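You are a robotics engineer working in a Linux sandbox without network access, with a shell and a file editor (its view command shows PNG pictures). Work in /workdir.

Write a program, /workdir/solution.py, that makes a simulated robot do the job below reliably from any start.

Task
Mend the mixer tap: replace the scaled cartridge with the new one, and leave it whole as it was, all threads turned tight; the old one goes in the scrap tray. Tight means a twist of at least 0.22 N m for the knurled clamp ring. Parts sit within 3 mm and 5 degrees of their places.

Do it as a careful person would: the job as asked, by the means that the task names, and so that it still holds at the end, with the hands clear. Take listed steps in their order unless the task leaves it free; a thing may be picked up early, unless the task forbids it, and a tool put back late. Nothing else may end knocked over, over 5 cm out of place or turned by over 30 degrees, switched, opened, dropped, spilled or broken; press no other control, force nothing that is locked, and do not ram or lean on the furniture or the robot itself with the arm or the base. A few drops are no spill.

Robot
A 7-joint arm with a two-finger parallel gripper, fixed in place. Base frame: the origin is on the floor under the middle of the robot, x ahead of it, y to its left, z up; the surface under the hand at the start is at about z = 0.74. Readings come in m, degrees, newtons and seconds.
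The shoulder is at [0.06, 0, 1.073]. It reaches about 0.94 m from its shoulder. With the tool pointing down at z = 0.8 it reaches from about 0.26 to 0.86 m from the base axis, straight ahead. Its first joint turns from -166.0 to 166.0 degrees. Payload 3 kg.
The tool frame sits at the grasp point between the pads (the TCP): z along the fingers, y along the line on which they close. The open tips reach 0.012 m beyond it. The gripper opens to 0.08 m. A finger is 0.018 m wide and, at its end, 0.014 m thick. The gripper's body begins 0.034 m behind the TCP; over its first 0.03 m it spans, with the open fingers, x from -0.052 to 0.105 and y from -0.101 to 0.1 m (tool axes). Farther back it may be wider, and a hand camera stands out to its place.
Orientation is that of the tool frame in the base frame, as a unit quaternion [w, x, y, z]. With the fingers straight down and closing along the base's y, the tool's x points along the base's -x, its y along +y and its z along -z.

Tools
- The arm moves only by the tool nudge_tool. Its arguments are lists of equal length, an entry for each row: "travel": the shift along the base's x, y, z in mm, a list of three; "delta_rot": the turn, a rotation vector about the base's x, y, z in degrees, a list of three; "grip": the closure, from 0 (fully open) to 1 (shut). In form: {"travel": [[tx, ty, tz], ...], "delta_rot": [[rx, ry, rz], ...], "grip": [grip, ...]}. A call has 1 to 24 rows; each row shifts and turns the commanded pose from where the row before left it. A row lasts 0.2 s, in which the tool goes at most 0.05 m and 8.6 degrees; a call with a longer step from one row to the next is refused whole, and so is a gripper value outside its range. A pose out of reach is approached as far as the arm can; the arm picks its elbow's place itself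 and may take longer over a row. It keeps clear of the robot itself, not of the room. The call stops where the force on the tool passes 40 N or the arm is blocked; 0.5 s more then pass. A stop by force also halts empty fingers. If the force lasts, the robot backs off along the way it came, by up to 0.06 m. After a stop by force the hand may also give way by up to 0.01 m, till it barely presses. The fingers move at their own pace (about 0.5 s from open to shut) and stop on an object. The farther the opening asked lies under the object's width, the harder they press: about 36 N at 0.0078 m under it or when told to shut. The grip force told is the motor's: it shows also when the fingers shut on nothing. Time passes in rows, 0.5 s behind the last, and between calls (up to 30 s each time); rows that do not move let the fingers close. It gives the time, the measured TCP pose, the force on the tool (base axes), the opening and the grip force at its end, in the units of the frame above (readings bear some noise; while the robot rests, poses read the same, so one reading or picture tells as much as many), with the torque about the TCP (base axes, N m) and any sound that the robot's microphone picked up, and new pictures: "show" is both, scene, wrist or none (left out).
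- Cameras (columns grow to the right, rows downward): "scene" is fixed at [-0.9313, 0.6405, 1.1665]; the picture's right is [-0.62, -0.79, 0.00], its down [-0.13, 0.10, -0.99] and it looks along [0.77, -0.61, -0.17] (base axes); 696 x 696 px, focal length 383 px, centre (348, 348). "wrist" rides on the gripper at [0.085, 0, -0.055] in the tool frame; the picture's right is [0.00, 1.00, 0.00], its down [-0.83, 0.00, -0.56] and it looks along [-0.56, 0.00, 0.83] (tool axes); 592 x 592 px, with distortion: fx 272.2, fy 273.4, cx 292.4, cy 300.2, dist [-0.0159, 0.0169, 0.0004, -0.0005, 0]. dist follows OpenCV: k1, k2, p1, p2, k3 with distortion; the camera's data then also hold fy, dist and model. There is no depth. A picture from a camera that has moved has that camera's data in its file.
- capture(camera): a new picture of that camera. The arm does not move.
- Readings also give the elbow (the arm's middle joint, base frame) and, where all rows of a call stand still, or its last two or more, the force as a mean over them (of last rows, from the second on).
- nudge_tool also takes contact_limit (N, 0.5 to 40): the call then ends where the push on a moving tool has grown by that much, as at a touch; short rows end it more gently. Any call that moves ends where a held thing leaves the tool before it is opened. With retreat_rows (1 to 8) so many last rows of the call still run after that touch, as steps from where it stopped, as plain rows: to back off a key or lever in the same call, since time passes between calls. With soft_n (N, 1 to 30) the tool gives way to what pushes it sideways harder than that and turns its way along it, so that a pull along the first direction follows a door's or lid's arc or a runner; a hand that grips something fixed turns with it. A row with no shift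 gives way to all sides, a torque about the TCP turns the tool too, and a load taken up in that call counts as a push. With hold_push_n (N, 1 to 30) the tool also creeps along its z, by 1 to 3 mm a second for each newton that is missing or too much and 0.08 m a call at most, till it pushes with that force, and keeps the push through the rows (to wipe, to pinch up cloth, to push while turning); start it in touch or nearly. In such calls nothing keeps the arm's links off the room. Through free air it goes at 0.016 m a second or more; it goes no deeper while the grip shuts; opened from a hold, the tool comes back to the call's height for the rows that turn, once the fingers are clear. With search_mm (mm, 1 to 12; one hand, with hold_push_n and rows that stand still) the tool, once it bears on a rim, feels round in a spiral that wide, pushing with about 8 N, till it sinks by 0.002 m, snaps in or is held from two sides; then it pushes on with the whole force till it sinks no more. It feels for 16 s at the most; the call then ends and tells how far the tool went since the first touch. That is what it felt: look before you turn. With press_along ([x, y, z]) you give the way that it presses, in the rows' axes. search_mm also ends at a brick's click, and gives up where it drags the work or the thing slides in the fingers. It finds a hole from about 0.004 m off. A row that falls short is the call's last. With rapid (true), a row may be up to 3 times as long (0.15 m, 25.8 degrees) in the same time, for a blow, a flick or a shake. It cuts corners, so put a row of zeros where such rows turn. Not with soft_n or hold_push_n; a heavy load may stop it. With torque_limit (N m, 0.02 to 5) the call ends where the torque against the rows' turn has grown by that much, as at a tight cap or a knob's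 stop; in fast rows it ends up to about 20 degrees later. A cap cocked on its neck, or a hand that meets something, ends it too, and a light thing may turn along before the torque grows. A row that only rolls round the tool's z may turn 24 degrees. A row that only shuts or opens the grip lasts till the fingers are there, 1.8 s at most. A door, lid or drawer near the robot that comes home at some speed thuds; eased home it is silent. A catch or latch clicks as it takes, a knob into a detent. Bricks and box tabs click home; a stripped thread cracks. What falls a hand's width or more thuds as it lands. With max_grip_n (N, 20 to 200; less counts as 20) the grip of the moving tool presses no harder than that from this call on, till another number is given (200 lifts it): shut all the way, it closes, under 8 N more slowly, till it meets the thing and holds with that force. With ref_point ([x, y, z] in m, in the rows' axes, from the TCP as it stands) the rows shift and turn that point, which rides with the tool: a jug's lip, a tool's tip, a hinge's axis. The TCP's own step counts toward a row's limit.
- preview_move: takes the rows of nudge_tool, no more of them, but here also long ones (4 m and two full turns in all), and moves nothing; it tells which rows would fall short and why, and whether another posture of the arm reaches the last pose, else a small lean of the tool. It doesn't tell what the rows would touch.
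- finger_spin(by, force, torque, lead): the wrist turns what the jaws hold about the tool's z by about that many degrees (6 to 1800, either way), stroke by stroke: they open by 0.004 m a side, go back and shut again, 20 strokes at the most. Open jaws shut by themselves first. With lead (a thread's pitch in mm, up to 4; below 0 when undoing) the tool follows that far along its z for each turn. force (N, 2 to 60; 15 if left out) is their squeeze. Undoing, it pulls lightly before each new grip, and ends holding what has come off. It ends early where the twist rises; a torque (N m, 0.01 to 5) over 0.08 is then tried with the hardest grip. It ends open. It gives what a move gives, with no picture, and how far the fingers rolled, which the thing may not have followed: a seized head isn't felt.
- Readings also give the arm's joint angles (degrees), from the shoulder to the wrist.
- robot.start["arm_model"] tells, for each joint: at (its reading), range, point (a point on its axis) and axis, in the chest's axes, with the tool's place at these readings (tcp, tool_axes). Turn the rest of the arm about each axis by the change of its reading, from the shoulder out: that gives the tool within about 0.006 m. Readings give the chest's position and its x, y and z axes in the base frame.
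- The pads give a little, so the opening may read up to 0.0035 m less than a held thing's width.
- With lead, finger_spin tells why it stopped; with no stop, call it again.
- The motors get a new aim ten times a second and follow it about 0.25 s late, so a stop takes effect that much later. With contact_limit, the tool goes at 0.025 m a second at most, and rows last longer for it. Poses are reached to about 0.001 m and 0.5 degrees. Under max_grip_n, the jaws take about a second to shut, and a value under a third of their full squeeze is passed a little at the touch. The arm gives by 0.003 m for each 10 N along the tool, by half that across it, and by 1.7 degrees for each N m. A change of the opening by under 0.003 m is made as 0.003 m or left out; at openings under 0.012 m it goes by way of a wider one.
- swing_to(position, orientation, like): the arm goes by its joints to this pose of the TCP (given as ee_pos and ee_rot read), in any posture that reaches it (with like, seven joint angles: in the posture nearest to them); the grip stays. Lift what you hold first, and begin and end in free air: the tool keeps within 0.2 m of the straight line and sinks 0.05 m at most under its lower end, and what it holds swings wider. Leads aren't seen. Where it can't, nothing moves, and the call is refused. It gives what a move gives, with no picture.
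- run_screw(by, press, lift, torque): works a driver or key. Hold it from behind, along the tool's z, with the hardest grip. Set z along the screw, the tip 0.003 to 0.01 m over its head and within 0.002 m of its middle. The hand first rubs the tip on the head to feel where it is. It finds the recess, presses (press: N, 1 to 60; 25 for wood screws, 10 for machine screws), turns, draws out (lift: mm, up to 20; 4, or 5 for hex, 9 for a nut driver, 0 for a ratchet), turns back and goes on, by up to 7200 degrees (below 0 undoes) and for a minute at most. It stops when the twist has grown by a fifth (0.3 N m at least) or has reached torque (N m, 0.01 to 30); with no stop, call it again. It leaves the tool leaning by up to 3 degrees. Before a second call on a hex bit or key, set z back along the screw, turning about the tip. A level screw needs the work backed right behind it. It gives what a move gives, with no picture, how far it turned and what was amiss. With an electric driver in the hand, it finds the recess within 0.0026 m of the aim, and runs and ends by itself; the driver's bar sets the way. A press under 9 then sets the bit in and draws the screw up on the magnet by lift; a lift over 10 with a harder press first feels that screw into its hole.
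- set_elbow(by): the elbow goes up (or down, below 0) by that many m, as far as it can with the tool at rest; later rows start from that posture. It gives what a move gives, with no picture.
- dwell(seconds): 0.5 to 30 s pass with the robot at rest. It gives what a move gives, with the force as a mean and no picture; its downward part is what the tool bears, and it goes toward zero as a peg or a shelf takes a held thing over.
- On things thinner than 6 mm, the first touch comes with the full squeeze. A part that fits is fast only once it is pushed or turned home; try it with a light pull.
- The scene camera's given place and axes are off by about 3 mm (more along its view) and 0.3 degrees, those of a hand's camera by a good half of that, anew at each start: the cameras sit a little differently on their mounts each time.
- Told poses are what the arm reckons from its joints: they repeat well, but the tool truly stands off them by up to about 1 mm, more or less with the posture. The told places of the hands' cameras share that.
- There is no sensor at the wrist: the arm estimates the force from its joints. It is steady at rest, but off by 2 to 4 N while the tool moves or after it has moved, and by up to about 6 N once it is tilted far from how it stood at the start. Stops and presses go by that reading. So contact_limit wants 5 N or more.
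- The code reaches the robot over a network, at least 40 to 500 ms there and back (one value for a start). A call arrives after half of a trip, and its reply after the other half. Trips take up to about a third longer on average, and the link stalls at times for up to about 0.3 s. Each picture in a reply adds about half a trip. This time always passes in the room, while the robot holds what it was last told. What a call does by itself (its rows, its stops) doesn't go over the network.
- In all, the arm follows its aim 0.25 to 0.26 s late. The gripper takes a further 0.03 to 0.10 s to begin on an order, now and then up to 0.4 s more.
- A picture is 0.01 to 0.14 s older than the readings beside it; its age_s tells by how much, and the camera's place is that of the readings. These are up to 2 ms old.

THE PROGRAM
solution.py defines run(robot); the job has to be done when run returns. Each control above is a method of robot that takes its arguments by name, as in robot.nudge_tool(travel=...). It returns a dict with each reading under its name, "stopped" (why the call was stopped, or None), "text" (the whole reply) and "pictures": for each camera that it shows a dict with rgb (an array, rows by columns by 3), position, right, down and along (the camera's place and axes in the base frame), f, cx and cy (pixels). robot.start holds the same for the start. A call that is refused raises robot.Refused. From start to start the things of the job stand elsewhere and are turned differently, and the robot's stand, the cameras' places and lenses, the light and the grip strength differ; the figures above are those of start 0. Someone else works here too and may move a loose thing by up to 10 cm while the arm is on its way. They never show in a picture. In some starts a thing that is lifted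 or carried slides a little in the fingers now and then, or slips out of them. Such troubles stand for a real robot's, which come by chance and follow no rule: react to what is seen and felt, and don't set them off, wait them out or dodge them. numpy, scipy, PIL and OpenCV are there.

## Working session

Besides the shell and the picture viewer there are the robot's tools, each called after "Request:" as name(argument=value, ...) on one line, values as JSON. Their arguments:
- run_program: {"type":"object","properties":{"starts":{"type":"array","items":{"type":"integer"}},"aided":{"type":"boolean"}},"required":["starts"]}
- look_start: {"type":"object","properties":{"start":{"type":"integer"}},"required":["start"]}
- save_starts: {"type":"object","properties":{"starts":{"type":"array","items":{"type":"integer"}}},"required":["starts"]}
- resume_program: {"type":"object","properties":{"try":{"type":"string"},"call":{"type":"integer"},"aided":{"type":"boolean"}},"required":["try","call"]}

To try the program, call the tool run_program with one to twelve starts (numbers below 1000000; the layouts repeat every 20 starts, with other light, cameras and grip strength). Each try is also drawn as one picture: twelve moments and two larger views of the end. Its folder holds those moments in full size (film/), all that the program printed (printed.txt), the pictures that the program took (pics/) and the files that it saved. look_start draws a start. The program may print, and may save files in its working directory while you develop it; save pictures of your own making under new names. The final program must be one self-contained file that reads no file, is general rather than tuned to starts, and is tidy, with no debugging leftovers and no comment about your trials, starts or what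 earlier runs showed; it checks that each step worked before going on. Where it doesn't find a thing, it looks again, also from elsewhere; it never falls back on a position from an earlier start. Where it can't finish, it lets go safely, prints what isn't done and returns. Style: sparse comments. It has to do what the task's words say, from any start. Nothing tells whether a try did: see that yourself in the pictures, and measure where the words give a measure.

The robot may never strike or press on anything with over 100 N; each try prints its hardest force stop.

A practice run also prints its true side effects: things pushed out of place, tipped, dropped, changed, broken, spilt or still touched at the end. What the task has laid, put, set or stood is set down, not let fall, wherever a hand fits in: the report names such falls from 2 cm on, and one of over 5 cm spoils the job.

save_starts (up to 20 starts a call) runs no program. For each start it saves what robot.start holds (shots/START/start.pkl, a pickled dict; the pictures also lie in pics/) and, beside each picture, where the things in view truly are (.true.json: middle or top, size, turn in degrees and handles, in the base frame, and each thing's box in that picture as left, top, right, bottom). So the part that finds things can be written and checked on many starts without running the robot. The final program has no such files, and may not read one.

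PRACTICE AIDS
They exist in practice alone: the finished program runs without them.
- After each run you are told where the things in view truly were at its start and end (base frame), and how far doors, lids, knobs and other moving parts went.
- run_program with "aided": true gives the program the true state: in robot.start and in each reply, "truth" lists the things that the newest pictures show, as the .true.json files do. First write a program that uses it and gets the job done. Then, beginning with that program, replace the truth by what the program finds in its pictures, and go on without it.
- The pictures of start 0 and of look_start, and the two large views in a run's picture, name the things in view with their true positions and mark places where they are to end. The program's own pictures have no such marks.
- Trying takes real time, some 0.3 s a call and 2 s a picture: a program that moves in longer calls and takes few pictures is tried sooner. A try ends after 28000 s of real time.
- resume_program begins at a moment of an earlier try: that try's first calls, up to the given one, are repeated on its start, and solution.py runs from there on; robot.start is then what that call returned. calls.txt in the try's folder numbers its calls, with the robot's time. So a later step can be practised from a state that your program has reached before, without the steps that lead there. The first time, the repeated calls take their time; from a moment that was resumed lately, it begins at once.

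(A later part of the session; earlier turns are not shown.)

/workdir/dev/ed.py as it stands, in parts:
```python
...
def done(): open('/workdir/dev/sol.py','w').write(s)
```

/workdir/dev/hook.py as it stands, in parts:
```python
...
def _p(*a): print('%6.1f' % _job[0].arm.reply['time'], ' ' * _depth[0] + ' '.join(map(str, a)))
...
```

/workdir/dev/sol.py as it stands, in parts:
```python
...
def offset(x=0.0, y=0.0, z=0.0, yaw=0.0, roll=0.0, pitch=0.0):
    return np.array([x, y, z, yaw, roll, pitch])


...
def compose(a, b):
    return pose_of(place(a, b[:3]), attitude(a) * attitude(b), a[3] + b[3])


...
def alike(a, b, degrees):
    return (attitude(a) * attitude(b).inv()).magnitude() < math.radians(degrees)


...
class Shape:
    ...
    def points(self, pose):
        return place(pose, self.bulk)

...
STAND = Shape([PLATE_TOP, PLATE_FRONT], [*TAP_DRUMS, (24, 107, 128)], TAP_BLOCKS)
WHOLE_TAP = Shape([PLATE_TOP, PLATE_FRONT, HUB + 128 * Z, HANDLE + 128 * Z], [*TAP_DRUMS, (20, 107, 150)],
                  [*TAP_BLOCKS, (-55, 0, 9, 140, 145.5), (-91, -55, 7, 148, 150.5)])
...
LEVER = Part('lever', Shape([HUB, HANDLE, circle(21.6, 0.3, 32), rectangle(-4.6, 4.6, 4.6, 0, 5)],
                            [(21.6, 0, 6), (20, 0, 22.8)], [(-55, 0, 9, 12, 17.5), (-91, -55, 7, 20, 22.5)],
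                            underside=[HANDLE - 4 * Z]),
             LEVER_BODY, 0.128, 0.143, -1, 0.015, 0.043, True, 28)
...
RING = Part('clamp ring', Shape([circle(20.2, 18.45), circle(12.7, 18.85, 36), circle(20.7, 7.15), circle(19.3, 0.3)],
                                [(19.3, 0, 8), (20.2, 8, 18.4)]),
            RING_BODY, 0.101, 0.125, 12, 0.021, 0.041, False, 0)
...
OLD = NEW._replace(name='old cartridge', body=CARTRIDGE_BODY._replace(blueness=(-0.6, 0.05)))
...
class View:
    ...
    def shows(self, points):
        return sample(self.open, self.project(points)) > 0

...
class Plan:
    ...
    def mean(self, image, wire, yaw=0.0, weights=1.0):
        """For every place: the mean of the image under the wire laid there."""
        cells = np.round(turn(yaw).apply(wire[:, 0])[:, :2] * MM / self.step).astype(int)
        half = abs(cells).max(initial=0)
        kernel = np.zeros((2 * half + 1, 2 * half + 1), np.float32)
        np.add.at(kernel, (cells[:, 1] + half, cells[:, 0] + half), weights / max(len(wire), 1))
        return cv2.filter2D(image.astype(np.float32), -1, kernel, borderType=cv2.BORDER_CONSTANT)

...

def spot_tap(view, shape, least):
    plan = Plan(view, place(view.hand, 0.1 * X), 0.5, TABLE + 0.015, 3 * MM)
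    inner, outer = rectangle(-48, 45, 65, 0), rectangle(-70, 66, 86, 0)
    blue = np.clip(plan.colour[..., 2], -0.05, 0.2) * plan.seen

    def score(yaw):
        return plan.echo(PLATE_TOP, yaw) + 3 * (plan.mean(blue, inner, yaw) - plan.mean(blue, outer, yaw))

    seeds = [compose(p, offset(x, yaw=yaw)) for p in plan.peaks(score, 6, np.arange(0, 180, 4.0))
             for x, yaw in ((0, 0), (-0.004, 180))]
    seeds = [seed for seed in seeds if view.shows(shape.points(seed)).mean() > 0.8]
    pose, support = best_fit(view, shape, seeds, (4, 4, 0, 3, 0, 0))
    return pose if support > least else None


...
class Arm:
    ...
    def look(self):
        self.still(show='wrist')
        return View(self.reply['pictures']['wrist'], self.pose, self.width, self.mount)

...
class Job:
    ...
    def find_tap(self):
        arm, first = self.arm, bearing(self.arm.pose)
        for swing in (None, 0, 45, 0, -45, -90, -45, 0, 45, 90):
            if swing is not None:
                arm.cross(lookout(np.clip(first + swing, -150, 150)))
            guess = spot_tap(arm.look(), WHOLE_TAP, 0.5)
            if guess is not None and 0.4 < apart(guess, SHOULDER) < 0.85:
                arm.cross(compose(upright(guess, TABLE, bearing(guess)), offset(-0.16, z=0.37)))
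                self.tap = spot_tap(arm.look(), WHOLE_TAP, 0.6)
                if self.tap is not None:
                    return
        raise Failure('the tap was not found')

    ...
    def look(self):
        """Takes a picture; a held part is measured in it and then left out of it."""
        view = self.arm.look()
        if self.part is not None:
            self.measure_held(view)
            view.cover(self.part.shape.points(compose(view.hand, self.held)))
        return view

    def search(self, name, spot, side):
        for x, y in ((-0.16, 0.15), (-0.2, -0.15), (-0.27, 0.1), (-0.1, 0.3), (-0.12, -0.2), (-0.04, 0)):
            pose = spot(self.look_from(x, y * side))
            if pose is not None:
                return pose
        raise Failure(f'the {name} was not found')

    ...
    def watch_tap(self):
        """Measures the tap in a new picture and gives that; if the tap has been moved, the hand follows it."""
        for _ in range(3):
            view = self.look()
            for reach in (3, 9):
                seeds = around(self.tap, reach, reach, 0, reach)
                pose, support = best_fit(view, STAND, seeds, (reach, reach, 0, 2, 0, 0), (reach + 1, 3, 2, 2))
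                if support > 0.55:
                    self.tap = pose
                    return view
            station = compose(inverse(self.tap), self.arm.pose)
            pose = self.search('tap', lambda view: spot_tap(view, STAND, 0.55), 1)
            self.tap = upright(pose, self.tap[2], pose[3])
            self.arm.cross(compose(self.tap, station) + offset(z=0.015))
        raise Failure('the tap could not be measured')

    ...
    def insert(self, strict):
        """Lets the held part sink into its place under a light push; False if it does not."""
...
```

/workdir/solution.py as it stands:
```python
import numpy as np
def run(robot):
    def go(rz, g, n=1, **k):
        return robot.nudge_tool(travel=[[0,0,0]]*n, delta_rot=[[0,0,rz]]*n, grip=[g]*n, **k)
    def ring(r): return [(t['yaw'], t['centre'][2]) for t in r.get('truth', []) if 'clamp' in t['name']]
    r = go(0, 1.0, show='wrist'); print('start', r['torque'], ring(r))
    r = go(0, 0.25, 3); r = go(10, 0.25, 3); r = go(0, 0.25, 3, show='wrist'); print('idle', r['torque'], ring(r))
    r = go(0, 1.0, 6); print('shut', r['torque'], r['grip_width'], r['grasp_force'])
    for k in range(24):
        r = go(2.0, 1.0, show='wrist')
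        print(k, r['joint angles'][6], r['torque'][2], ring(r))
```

```bash
cd /workdir && cat > /tmp/e.py <<'EOF'
import sys; sys.path.insert(0,'dev'); from ed import *
rep('''def spot_tap(view, shape, least):
    plan =''', '''def spot_tap(view, least, earlier=None):
    """The pose of the whole tap or, given an earlier pose to tell front from back, of its stand; or None."""
    shape = WHOLE_TAP if earlier is None else STAND
    plan =''')
rep('''    seeds = [seed for seed in seeds if view.shows(shape.points(seed)).mean() > 0.8]
''', '''    seeds = [seed for seed in seeds
             if view.shows(shape.points(seed)).mean() > 0.8 and (earlier is None or alike(seed, earlier, 90))]
''')
rep("spot_tap(arm.look(), WHOLE_TAP, 0.5)", "spot_tap(arm.look(), 0.5)")
rep("spot_tap(arm.look(), WHOLE_TAP, 0.6)", "spot_tap(arm.look(), 0.6)")
rep("pose = self.search('tap', lambda view: spot_tap(view, STAND, 0.55), 1)", "pose = self.search('tap', partial(spot_tap, least=0.6, earlier=self.tap), 1)")
done()
EOF
python3 /tmp/e.py; cat > dev/x5.py <<'EOF'

# pretends that the tap was moved: spoils the stored pose at some steps
_rng = np.random.default_rng(5); _done = set()
def _spoil(j, key):
    if key not in _done:
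        _done.add(key); a = _rng.uniform(0, 6.3); j.tap = compose(j.tap, offset(0.06 * math.cos(a), 0.06 * math.sin(a), yaw=_rng.uniform(-15, 15))); _p('SPOIL', key)
_inspect0 = Job.inspect
def _inspect(self, part):
    if part in (LEVER, RING, OLD): _spoil(self, part.name)
    return _inspect0(self, part)
Job.inspect = _inspect
_align0 = Job.align
def _align(self, strict):
    _spoil(self, 'align' + self.part.name)
    return _align0(self, strict)
Job.align = _align
EOF
cat dev/sol.py dev/hook.py dev/x5.py > solution.py; python3 -c "import solution"
```

```text
(no output)
```

Request:
run_program(starts=[21,25,29], aided=true)

```text
start 21: the program ran to its end; ended at 702 s after 394 calls; force stops 0; side effects: none; picture: runs/036_start21/film.png
truly, at the start (base frame, m): new cartridge middle [0.057, 0.608, 0.778], turned -30.0 degrees; mixer shroud middle [0.285, 0.687, 0.858], turned 0.0 degrees; mixer lever middle [0.285, 0.652, 0.883], turned 0.0 degrees; scrap tray top [0.506, 0.678, 0.744], turned -25.0 degrees
truly, at the end (base frame, m): mixer shroud middle [0.285, 0.687, 0.858], turned 0.0 degrees; mixer lever middle [0.285, 0.652, 0.883], turned 0.0 degrees; scaled cartridge middle [0.496, 0.658, 0.778], turned -34.0 degrees; scrap tray top [0.506, 0.678, 0.744], turned -25.0 degrees; mixer tap body middle [0.285, 0.66, 0.794], turned 0.0 degrees; mixer tap leaflet middle [0.248, 0.914, 0.873], turned 8.0 degrees; scrap tray middle [0.506, 0.678, 0.755], turned -25.0 degrees; spare parts tray middle [0.024, 0.606, 0.745], turned -11.0 degrees

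start 25: the program ran to its end; ended at 852 s after 433 calls; force stops 0; side effects: none; picture: runs/036_start25/film.png
truly, at the start (base frame, m): new cartridge middle [0.363, -0.316, 0.778], turned 166.0 degrees; mixer shroud middle [0.214, -0.617, 0.858], turned -135.0 degrees; mixer lever middle [0.189, -0.592, 0.883], turned -135.0 degrees; scrap tray top [0.004, -0.722, 0.744], turned -110.0 degrees
truly, at the end (base frame, m): new cartridge middle [0.213, -0.617, 0.845], turned -134.0 degrees; mixer shroud middle [0.214, -0.617, 0.858], turned -130.0 degrees; mixer lever middle [-0.054, -0.717, 0.778], turned 146.0 degrees; scaled cartridge middle [0.003, -0.696, 0.778], turned 176.0 degrees; scrap tray top [0.004, -0.722, 0.744], turned -110.0 degrees; scrap tray middle [0.004, -0.722, 0.755], turned -110.0 degrees; mixer tap body middle [0.195, -0.598, 0.794], turned -135.0 degrees

start 29: the program ran to its end; ended at 598 s after 378 calls; force stops 0; side effects: none; picture: runs/036_start29/film.png
truly, at the start (base frame, m): new cartridge middle [0.434, 0.371, 0.774], turned -65.0 degrees; mixer shroud middle [0.758, 0.214, 0.858], turned -45.0 degrees; mixer lever middle [0.733, 0.189, 0.883], turned -45.0 degrees; scrap tray top [0.937, 0.015, 0.744], turned -42.0 degrees; spare parts tray middle [0.548, 0.312, 0.745], turned -30.0 degrees
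truly, at the end (base frame, m): new cartridge middle [0.757, 0.213, 0.845], turned -40.0 degrees; knurled clamp ring middle [0.758, 0.214, 0.857], turned -136.0 degrees; mixer shroud middle [0.535, 0.167, 0.749], turned -45.0 degrees; mixer lever middle [0.745, -0.049, 0.755], turned -44.0 degrees; scaled cartridge middle [0.913, 0.013, 0.778], turned -88.0 degrees; scrap tray top [0.937, 0.015, 0.744], turned -42.0 degrees; mixer tap body middle [0.739, 0.195, 0.794], turned -45.0 degrees; mixer tap leaflet middle [0.954, 0.329, 0.873], turned -55.0 degrees; spare parts tray middle [0.548, 0.312, 0.745], turned -30.0 degrees; scrap tray middle [0.937, 0.015, 0.755], turned -42.0 degrees
```

```bash
cd /workdir && awk '/install lever/{f=1} f' runs/036_start25/printed.txt | cut -c1-220 | head -90; echo ======; awk '/install clamp/{f=1} f' runs/036_start29/printed.txt | cut -c1-200 | head -120
```

```text
 491.3 install lever
 491.3  pick lever
 494.7   spot_part lever [164.3 -395.0 739.5 y-0.2 0.0 0.0] 0.1400 -> [164.6 -395.3 739.6 y255.3 0.0 0.0] sup 0.23 #84
 494.7   grasp_for view lever -> [164.6 -395.3 754.6 y255.3 0.0 0.0] 
 500.4   refit lever [164.6 -395.3 739.6 y255.3 0.0 0.0] -> [164.5 -394.9 739.7 y255.1 0.0 0.0] sup 0.80 #85
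 504.1   refit lever [164.5 -394.9 740.1 y255.1 0.0 0.0] -> [164.5 -394.8 739.9 y255.2 0.0 0.0] sup 0.71 #86
 505.9   shut_on 0.0430 -> None w 0.0432 gf 33.4
 507.6   measure_held view -> None [0.5 -0.7 -15.5 y359.7 0.4 0.3]sup 0.77 #87 w 0.0432
 507.6  insert  strict=True
 507.6   SPOIL alignlever
 507.6   follow 50 62 73 85 97 110 135 160 174 174 174 179 179 far 168 turn 74
 511.3   measure_held view -> None [-0.2 -0.2 -15.6 y359.8 0.2 0.2]sup 0.77 #88 w 0.0432
 511.3   follow 187 208 228 249 269 290 310 310 far 164 turn -14
 514.8   measure_held view -> None [-0.0 -0.3 -15.3 y359.4 0.4 0.5]sup 0.77 #89 w 0.0432
 514.8   spot_tap  least=0.6 earlier=[ 1.90224678e-01 -5.61505680e-01  7.40119476e-01  3.29174581e+02
  0.00000000e+00  0.00000000e+00] -> None sup 0.48 #89
 514.8   follow 311 311 310 310 310 310 310 310 310 310 310 far 303 turn -0
 519.4   measure_held view -> None [-0.3 -0.6 -15.5 y359.5 0.4 0.3]sup 0.75 #90 w 0.0432
 519.4   spot_tap  least=0.6 earlier=[ 1.90224678e-01 -5.61505680e-01  7.40119476e-01  3.29174581e+02
  0.00000000e+00  0.00000000e+00] -> None sup 0.37 #90
 519.4   follow 310 310 310 310 310 310 310 310 310 310 far 260 turn 0
 523.8   measure_held view -> None [-0.3 -0.9 -15.2 y359.4 0.4 0.4]sup 0.78 #91 w 0.0432
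 523.8   spot_tap  least=0.6 earlier=[ 1.90224678e-01 -5.61505680e-01  7.40119476e-01  3.29174581e+02
  0.00000000e+00  0.00000000e+00] -> [-1.0 -706.1 740.0 y340.5 0.0 0.0] sup 0.62 #91
 523.8   follow 309 299 288 278 268 257 247 236 226 215 205 194 194 far 362 turn 25
 528.9   measure_held view -> None [-0.3 -0.4 -15.3 y359.7 0.2 0.2]sup 0.71 #92 w 0.0432
 531.8   measure_held view -> None [-0.5 -0.4 -15.3 y359.7 0.3 0.1]sup 0.69 #93 w 0.0432
 534.5   measure_held view -> None [-0.4 -0.4 -15.3 y359.7 0.1 0.1]sup 0.75 #94 w 0.0432
 537.1   measure_held view -> None [-0.2 -0.4 -15.1 y359.6 0.0 0.0]sup 0.75 #95 w 0.0432
 539.8   measure_held view -> None [-0.2 -0.6 -15.3 y359.6 0.0 0.1]sup 0.73 #96 w 0.0432
 542.5   measure_held view -> None [-0.3 -0.6 -15.5 y359.6 0.0 0.0]sup 0.73 #97 w 0.0432
 542.5   align True -> True miss [-0.1 -0.4 -0.6 y-0.0 0.1 0.0]
 546.0   press 7 14 soft_n=5 -> None F [-1.3, 0.0, -1.3] [-0.2 0.1 98.1 y-0.0 -0.3 -0.0]
 546.0  insert  -> True 
 549.8  press 28 16 soft_n=5 -> None F [-0.3, 3.0, 26.0] [0.7 -1.6 70.3 y-0.0 -0.1 0.2]
 552.3  press 2 10 soft_n=3 -> None F [-1.1, -1.4, 1.5] [0.2 0.4 71.5 y-0.0 -0.8 0.1]
 556.0  on_tap lever -> None sup 0.17 #98 tap [-2.9 -710.0 740.1 y340.4 0.0 0.0]
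 556.0  is_home lever -> False 
 557.7  on_tap lever -> None sup 0.13 #99 tap [0.0 -711.2 740.1 y340.3 0.0 0.0]
 557.7  retrieve lever
 582.5   survey lever at [-35 -35  15] -> [-44 -70  18] lean 1 sup 0.31 #105 TRUE [-49 -24  38] tilt 90
 619.3   survey lever at [  0   0 125] -> [ 54  32 140] lean 47 sup 0.27 #109 TRUE [-49 -24  38] tilt 90
 652.0   survey lever at [-95 -40  15] -> [-44 -70  15] lean 173 sup 0.30 #113 TRUE [-49 -24  38] tilt 90
 687.9   survey lever at [-30 370  15] -> [-77 332  22] lean 67 sup 0.31 #117 TRUE [-49 -24  38] tilt 90
 723.4   ! None None OUT OF REACH [-103.3 -787.6 936.2 y58.4 -0.1 -0.1] [-0.7, 1.0, -0.2]
 724.2   survey lever at [-65 -60  15] -> [-44 -70  19] lean 9 sup 0.29 #121 TRUE [-49 -24  38] tilt 90
 760.5   survey lever at [-77 332  22] -> False sup 0.00 #125 TRUE [-49 -24  38] tilt 90
 785.3   straightened [-17.0, -28.4, -78.6, 146.4, -39.3, 47.2, -151.7] -> [-90.5, -15.5, -2.5, 128.3, -0.9, 67.0, 0.5] 
 799.7   ! None None OUT OF REACH [-94.6 -789.0 936.3 y40.5 -0.2 -0.2] [-0.8, 1.3, -0.1]
 800.4   survey lever at [-44 -70  18] -> [ -2 -95  34] lean 89 sup 0.29 #129 TRUE [-49 -24  38] tilt 90
 834.4   ! None None OUT OF REACH [-94.3 -789.7 935.6 y43.1 -0.2 -0.1] [-0.9, 1.4, 0.0]
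 835.1   survey lever at [-44 -70  15] -> [-14 -95  27] lean 87 sup 0.34 #133 TRUE [-49 -24  38] tilt 90
 835.1  retrieve raised Failure('the lever was not found') w 0.0799
 835.1 install raised Failure('the lever was not found') w 0.0799
Stopped: the lever was not found. Not done: fit the lever.
 835.1 withdraw 
 852.1  ! None None OUT OF REACH [-93.8 -788.1 961.5 y42.9 -0.5 0.0] [-0.7, 1.5, -0.9]
END t=852 pics=133
                                                                                                                                                                                                                            
======
 307.1 install clamp ring
 307.1  pick clamp ring
 310.4   spot_part clamp ring [644.3 27.2 740.5 y0.0 0.0 0.0] 0.1400 -> [643.4 26.8 746.4 y0.0 0.0 0.0] sup 0.24 #55
 310.4   grasp_for view clamp ring -> [643.4 26.8 767.4 y40.0 0.0 0.0] 
 314.4   refit clamp ring [643.4 26.8 746.4 y0.0 0.0 0.0] -> [644.2 27.4 740.1 y0.0 0.0 0.0] sup 0.77 #56
 318.1   refit clamp ring [644.2 27.4 740.4 y40.0 0.0 0.0] -> [644.2 27.1 740.5 y40.0 0.0 0.0] sup 0.77 #57
 319.9   shut_on 0.0410 -> None w 0.0414 gf 27.4
 321.7   measure_held view -> None [0.3 -0.3 -22.7 y-0.3 0.1 -0.4]sup 0.76 #58 w 0.0414
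 321.7  insert  strict=True
 321.7   SPOIL alignclamp ring
 321.7   follow 57 64 72 79 86 94 101 116 116 124 131 139 164 181 181 181 168 far 276 turn 20
 326.9   measure_held view -> None [0.3 -0.3 -22.7 y-0.3 0.1 -0.4]sup 0.36 #59 w 0.0401
 326.9   follow 187 201 214 228 242 256 269 283 297 310 310 far 254 turn -15
 331.9   measure_held view -> None [0.3 -0.3 -22.7 y-0.3 0.1 -0.4]sup 0.38 #60 w 0.0401
 331.9   spot_tap  least=0.6 earlier=[ 0.7849867   0.26563068  0.74041183 59.90639052  0.          0.        ] -> [756.5 211.0 740.0 y44.9 0.0 0.0] sup 0.80 #60
 331.9   follow 310 295 280 264 249 233 218 202 187 183 far 218 turn 0
 338.0   measure_held view -> None [5.7 0.4 -24.2 y-0.3 0.0 -13.4]sup 0.42 #61 w 0.0401
 338.0   align True -> False miss [3.4 0.2 33.0 y0.4 -0.0 -13.0]
 338.0  insert  -> False 
 338.0  park [644.2 27.4 740.4 y40.0 0.0 0.0]
 338.0   follow 187 187 187 187 162 137 126 120 120 119 94 79 69 60 60 far 215 turn -5
 342.6   measure_held view -> None [-3.4 0.3 -25.7 y-0.4 -0.0 -13.2]sup 0.40 #62 w 0.0401
 347.4   press 4 8 -> None F [-1.4, 1.1, 2.6] [-219.8 -50.9 2.7 y-4.9 0.3 0.4]
 350.3   set_down [644.5 27.1 765.3 y40.3 -8.7 10.2] 0.7404 -> [637.0 21.5 743.1 y39.9 -0.0 0.5] 
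 351.1   spot_part clamp ring [637.0 21.5 743.1 y39.9 -0.0 0.5] 0.0600 -> [645.6 28.4 740.7 y0.0 0.0 0.0] sup 0.10 #63
 351.1  pick clamp ring
 355.2   spot_part clamp ring [645.6 28.4 740.7 y0.0 0.0 0.0] 0.1400 -> [646.5 28.5 744.1 y0.0 0.0 0.0] sup 0.26 #64
 355.2   grasp_for view clamp ring -> [646.5 28.5 765.1 y40.0 0.0 0.0] 
 359.1   refit clamp ring [646.5 28.5 744.1 y0.0 0.0 0.0] -> [646.2 29.0 740.2 y0.0 0.0 0.0] sup 0.66 #65
 363.0   refit clamp ring [646.2 29.0 740.4 y40.0 0.0 0.0] -> [645.8 28.3 740.5 y40.0 0.0 0.0] sup 0.56 #66
 364.1   shut_on 0.0410 -> None w 0.0401 gf 27.8
 365.9   measure_held view -> None [0.5 -0.0 -22.4 y0.5 0.7 -10.1]sup 0.59 #67 w 0.0401
 365.9  insert  strict=True
 365.9   follow 58 65 73 93 118 118 118 118 132 157 182 181 181 181 168 far 217 turn 5
 371.2   measure_held view -> None [-0.1 0.1 -22.2 y0.5 0.6 -9.2]sup 0.65 #68 w 0.0401
 371.2   align True -> False miss [-0.1 1.2 20.8 y-0.2 -0.2 0.7]
 371.2  insert  -> False 
 371.2  park [646.2 29.0 740.4 y40.0 0.0 0.0]
 371.2   follow 181 181 181 181 156 131 117 115 115 115 90 74 66 57 57 far 215 turn -5
 376.1   measure_held view -> None [-0.1 -0.2 -21.9 y0.5 0.6 -8.8]sup 0.61 #69 w 0.0401
 380.9   press 4 8 -> None F [-0.9, -0.1, 2.2] [-208.1 -51.4 2.5 y-5.1 0.1 0.1]
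 383.8   set_down [648.9 31.4 762.3 y39.5 -6.3 6.7] 0.7404 -> [646.7 29.1 742.9 y40.0 -0.0 0.1] 
 384.6   spot_part clamp ring [646.7 29.1 742.9 y40.0 -0.0 0.1] 0.0600 -> [647.1 29.6 740.6 y0.0 0.0 0.0] sup 0.15 #70
 384.6  pick clamp ring
 388.5   spot_part clamp ring [647.1 29.6 740.6 y0.0 0.0 0.0] 0.1400 -> [647.8 29.3 742.8 y0.0 0.0 0.0] sup 0.25 #71
 388.5   grasp_for view clamp ring -> [647.8 29.3 763.8 y50.0 0.0 0.0] 
 392.5   refit clamp ring [647.8 29.3 742.8 y0.0 0.0 0.0] -> [647.2 29.8 740.5 y0.0 0.0 0.0] sup 0.67 #72
 396.4   refit clamp ring [647.2 29.8 740.5 y50.0 0.0 0.0] -> [647.7 29.5 740.5 y50.0 0.0 0.0] sup 0.55 #73
 398.0   shut_on 0.0410 -> None w 0.0410 gf 27.4
 399.8   measure_held view -> None [0.8 0.4 -21.7 y0.1 0.4 -10.0]sup 0.59 #74 w 0.0410
 399.8  insert  strict=True
 399.8   follow 57 65 73 92 117 117 117 117 131 156 181 181 180 180 167 far 217 turn -5
 405.1   measure_held view -> None [0.2 0.0 -21.4 y0.1 0.1 -9.1]sup 0.61 #75 w 0.0410
 405.1   align True -> False miss [-0.9 -1.2 20.2 y0.2 -0.3 1.3]
 405.1  insert  -> False 
 405.1  park [647.2 29.8 740.5 y50.0 0.0 0.0]
 405.1   follow 180 180 180 163 138 121 114 114 114 89 75 65 56 56 far 213 turn 5
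 410.3   measure_held view -> None [-0.5 0.2 -21.0 y0.1 0.4 -8.8]sup 0.61 #76 w 0.0410
 415.0   press 4 8 -> None F [-1.6, -0.8, 3.8] [-207.2 -52.1 0.1 y5.0 0.1 -0.1]
 418.4   set_down [649.2 32.3 761.6 y49.9 -7.0 5.7] 0.7405 -> [647.7 29.6 740.6 y50.0 0.1 -0.0] 
 419.1   spot_part clamp ring [647.7 29.6 740.6 y50.0 0.1 -0.0] 0.0600 -> [648.2 30.9 740.9 y0.0 0.0 0.0] sup 0.28 #77
 419.1  pick clamp ring
 423.1   spot_part clamp ring [648.2 30.9 740.9 y0.0 0.0 0.0] 0.1400 -> [648.9 30.8 744.1 y0.0 0.0 0.0] sup 0.26 #78
 423.1   grasp_for view clamp ring -> [648.9 30.8 765.1 y50.0 0.0 0.0] 
 427.0   refit clamp ring [648.9 30.8 744.1 y0.0 0.0 0.0] -> [648.5 31.2 740.4 y0.0 0.0 0.0] sup 0.67 #79
 430.7   refit clamp ring [648.5 31.2 740.4 y50.0 0.0 0.0] -> [649.0 31.0 740.3 y50.0 0.0 0.0] sup 0.53 #80
 432.5   shut_on 0.0410 -> None w 0.0410 gf 27.5
 434.5   measure_held view -> None [0.9 -0.2 -21.3 y0.1 0.3 -10.3]sup 0.59 #81 w 0.0410
 434.5  insert  strict=True
 434.5   follow 56 64 73 92 117 117 117 117 131 156 181 180 180 180 167 far 215 turn -5
 439.9   measure_held view -> None [0.1 -0.7 -21.2 y0.1 -0.1 -9.4]sup 0.61 #82 w 0.0410
 439.9   align True -> False miss [-0.4 -0.5 20.2 y-0.1 -0.1 1.2]
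 439.9  insert  -> False 
 439.9  park [648.5 31.2 740.4 y50.0 0.0 0.0]
 439.9   follow 180 180 180 162 137 120 114 114 114 89 74 65 56 56 far 212 turn 5
 445.0   measure_held view -> None [0.0 -0.0 -20.8 y0.1 0.1 -9.2]sup 0.63 #83 w 0.0410
 449.3   press 4 8 -> None F [-0.4, 0.5, 3.2] [-205.0 -51.1 0.2 y4.8 -0.2 -0.1]
 452.2   set_down [650.2 34.1 761.3 y49.9 -7.1 6.1] 0.7404 -> [649.3 31.4 740.6 y50.0 -0.1 -0.2] 
 453.0   spot_part clamp ring [649.3 31.4 740.6 y50.0 -0.1 -0.2] 0.0600 -> [649.6 32.2 741.0 y0.0 0.0 0.0] sup 0.10 #84
 453.0  pick clamp ring
 457.0   spot_part clamp ring [649.6 32.2 741.0 y0.0 0.0 0.0] 0.1400 -> [650.2 32.3 742.6 y0.0 0.0 0.0] sup 0.26 #85
 457.0   grasp_for view clamp ring -> [650.2 32.3 763.6 y50.0 0.0 0.0] 
 460.9   refit clamp ring [650.2 32.3 742.6 y0.0 0.0 0.0] -> [649.9 32.4 740.6 y0.0 0.0 0.0] sup 0.66 #86
 464.8   refit clamp ring [649.9 32.4 740.6 y50.0 0.0 0.0] -> [653.8 37.5 737.6 y50.0 0.0 0.0] sup 0.53 #87
 469.3   spot_part clamp ring [649.9 32.4 740.6 y50.0 0.0 0.0] 0.1400 -> [650.7 32.4 743.7 y0.0 0.0 0.0] sup 0.27 #88
 469.3   grasp_for view clamp ring -> [650.7 32.4 764.7 y50.0 0.0 0.0] 
 473.2   refit clamp ring [650.7 32.4 743.7 y0.0 0.0 0.0] -> [650.0 32.7 739.9 y0.0 0.0 0.0] sup 0.65 #89
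 477.1   refit clamp ring [650.0 32.7 740.4 y50.0 0.0 0.0] -> [650.3 32.6 740.3 y50.0 0.0 0.0] sup 0.53 #90
 478.2   shut_on 0.0410 -> None w 0.0409 gf 27.9
 479.9   measure_held view -> None [1.0 -0.2 -21.5 y0.1 0.2 -9.6]sup 0.61 #91 w 0.0409
 479.9  insert  strict=False
 479.9   follow 56 64 73 92 117 117 117 117 131 156 181 181 180 180 167 far 213 turn -5
 485.2   measure_held view -> None [0.3 -0.4 -21.3 y0.1 -0.1 -8.9]sup 0.66 #92 w 0.0409
 487.9   measure_held view -> None [-0.3 -0.3 -21.0 y0.1 -0.1 -8.4]sup 0.63 #93 w 0.0409
 490.6   measure_held view -> None [-0.7 -0.5 -20.5 y0.1 -0.3 -8.2]sup 0.65 #94 w 0.0409
 493.3   measure_held view -> None [-0.3 -0.6 -20.8 y0.1 -0.5 -8.5]sup 0.65 #95 w 0.0409
 495.9   measure_held view -> None [-0.5 -0.7 -20.8 y0.1 -0.5 -8.2]sup 0.66 #96 w 0.0409
 498.6   measure_held view -> None [-0.1 -0.7 -20.3 y0.1 -0.6 -8.4]sup 0.66 #97 w 0.0409
 498.6   align False -> True miss [0.4 0.5 -0.3 y-0.3 0.2 -0.3]
 502.2   press 7 14 soft_n=5 -> None F [-5.1, -1.9, 5.4] [-0.2 -0.5 111.2 y-0.3 0.2 -0.3]
 512.4   ! stopped in row 4: it sank and bears again, or is held from two sides;  None  [758.5 214.3 866.8 y43.8 -5.5 5.0] [-0.1, -2.0, -0.4]
 512.4   press 10 4 search_mm=3 -> None F [-0.1, -2.0, -0.4] [-0.8 -0.3 106.3 y-1.1 -1.1 -1.0]
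 512.4  insert  -> True 
 512.4  screw_down 
 516.5   on_tap clamp ring -> None sup 0.43 #98 tap [756.8 212.5 740.4 y44.8 0.0 0.0]
 516.5  screw_down raised Lost() w 0.0601
 525.7  on_tap clamp ring -> [0.1 -0.1 4.8 y0.0 0.1 0.0] sup 0.64 #99 tap [757.3 212.3 740.4 y45.0 0.0 0.0]
 529.9  shut_on 0.0410 -> None w 0.0401 gf 28.4
 529.9  screw_down 
 533.8   on_tap clamp ring -> None sup 0.40 #100 tap [757.1 212.1 740.4 y44.9 0.0 0.0]
 533.8  screw_down raised Lost() w 0.0601
 543.2  on_tap clamp ring -> [0.1 -0.2 4.6 y0.0 0.1 0.1] sup 0.63 #101 tap [757.3 212.6 740.4 y45.0 0.0 0.0]
 547.4  shut_on 0.0410 -> None w 0.0401 gf 27.4
 547.4  screw_down 
 551.3   on_tap clamp ring -> None sup 0.45 #102 tap [757.0 212.5 740.4 y44.8 0.0 0.0]
 551.3  screw_down raised Lost() w 0.0601
 560.5  on_tap clamp ring -> [0.1 -0.1 4.6 y0.0 0.1 0.0] sup 0.64 #103 tap [757.3 212.4 740.4 y45.0 0.0 0.0]
 564.3  shut_on 0.0410 -> None w 0.0401 gf 28.2
 564.3  screw_down 
 568.2   on_tap clamp ring -> None sup 0.44 #104 tap [756.8 212.2 740.4 y44.8 0.0 0.0]
```

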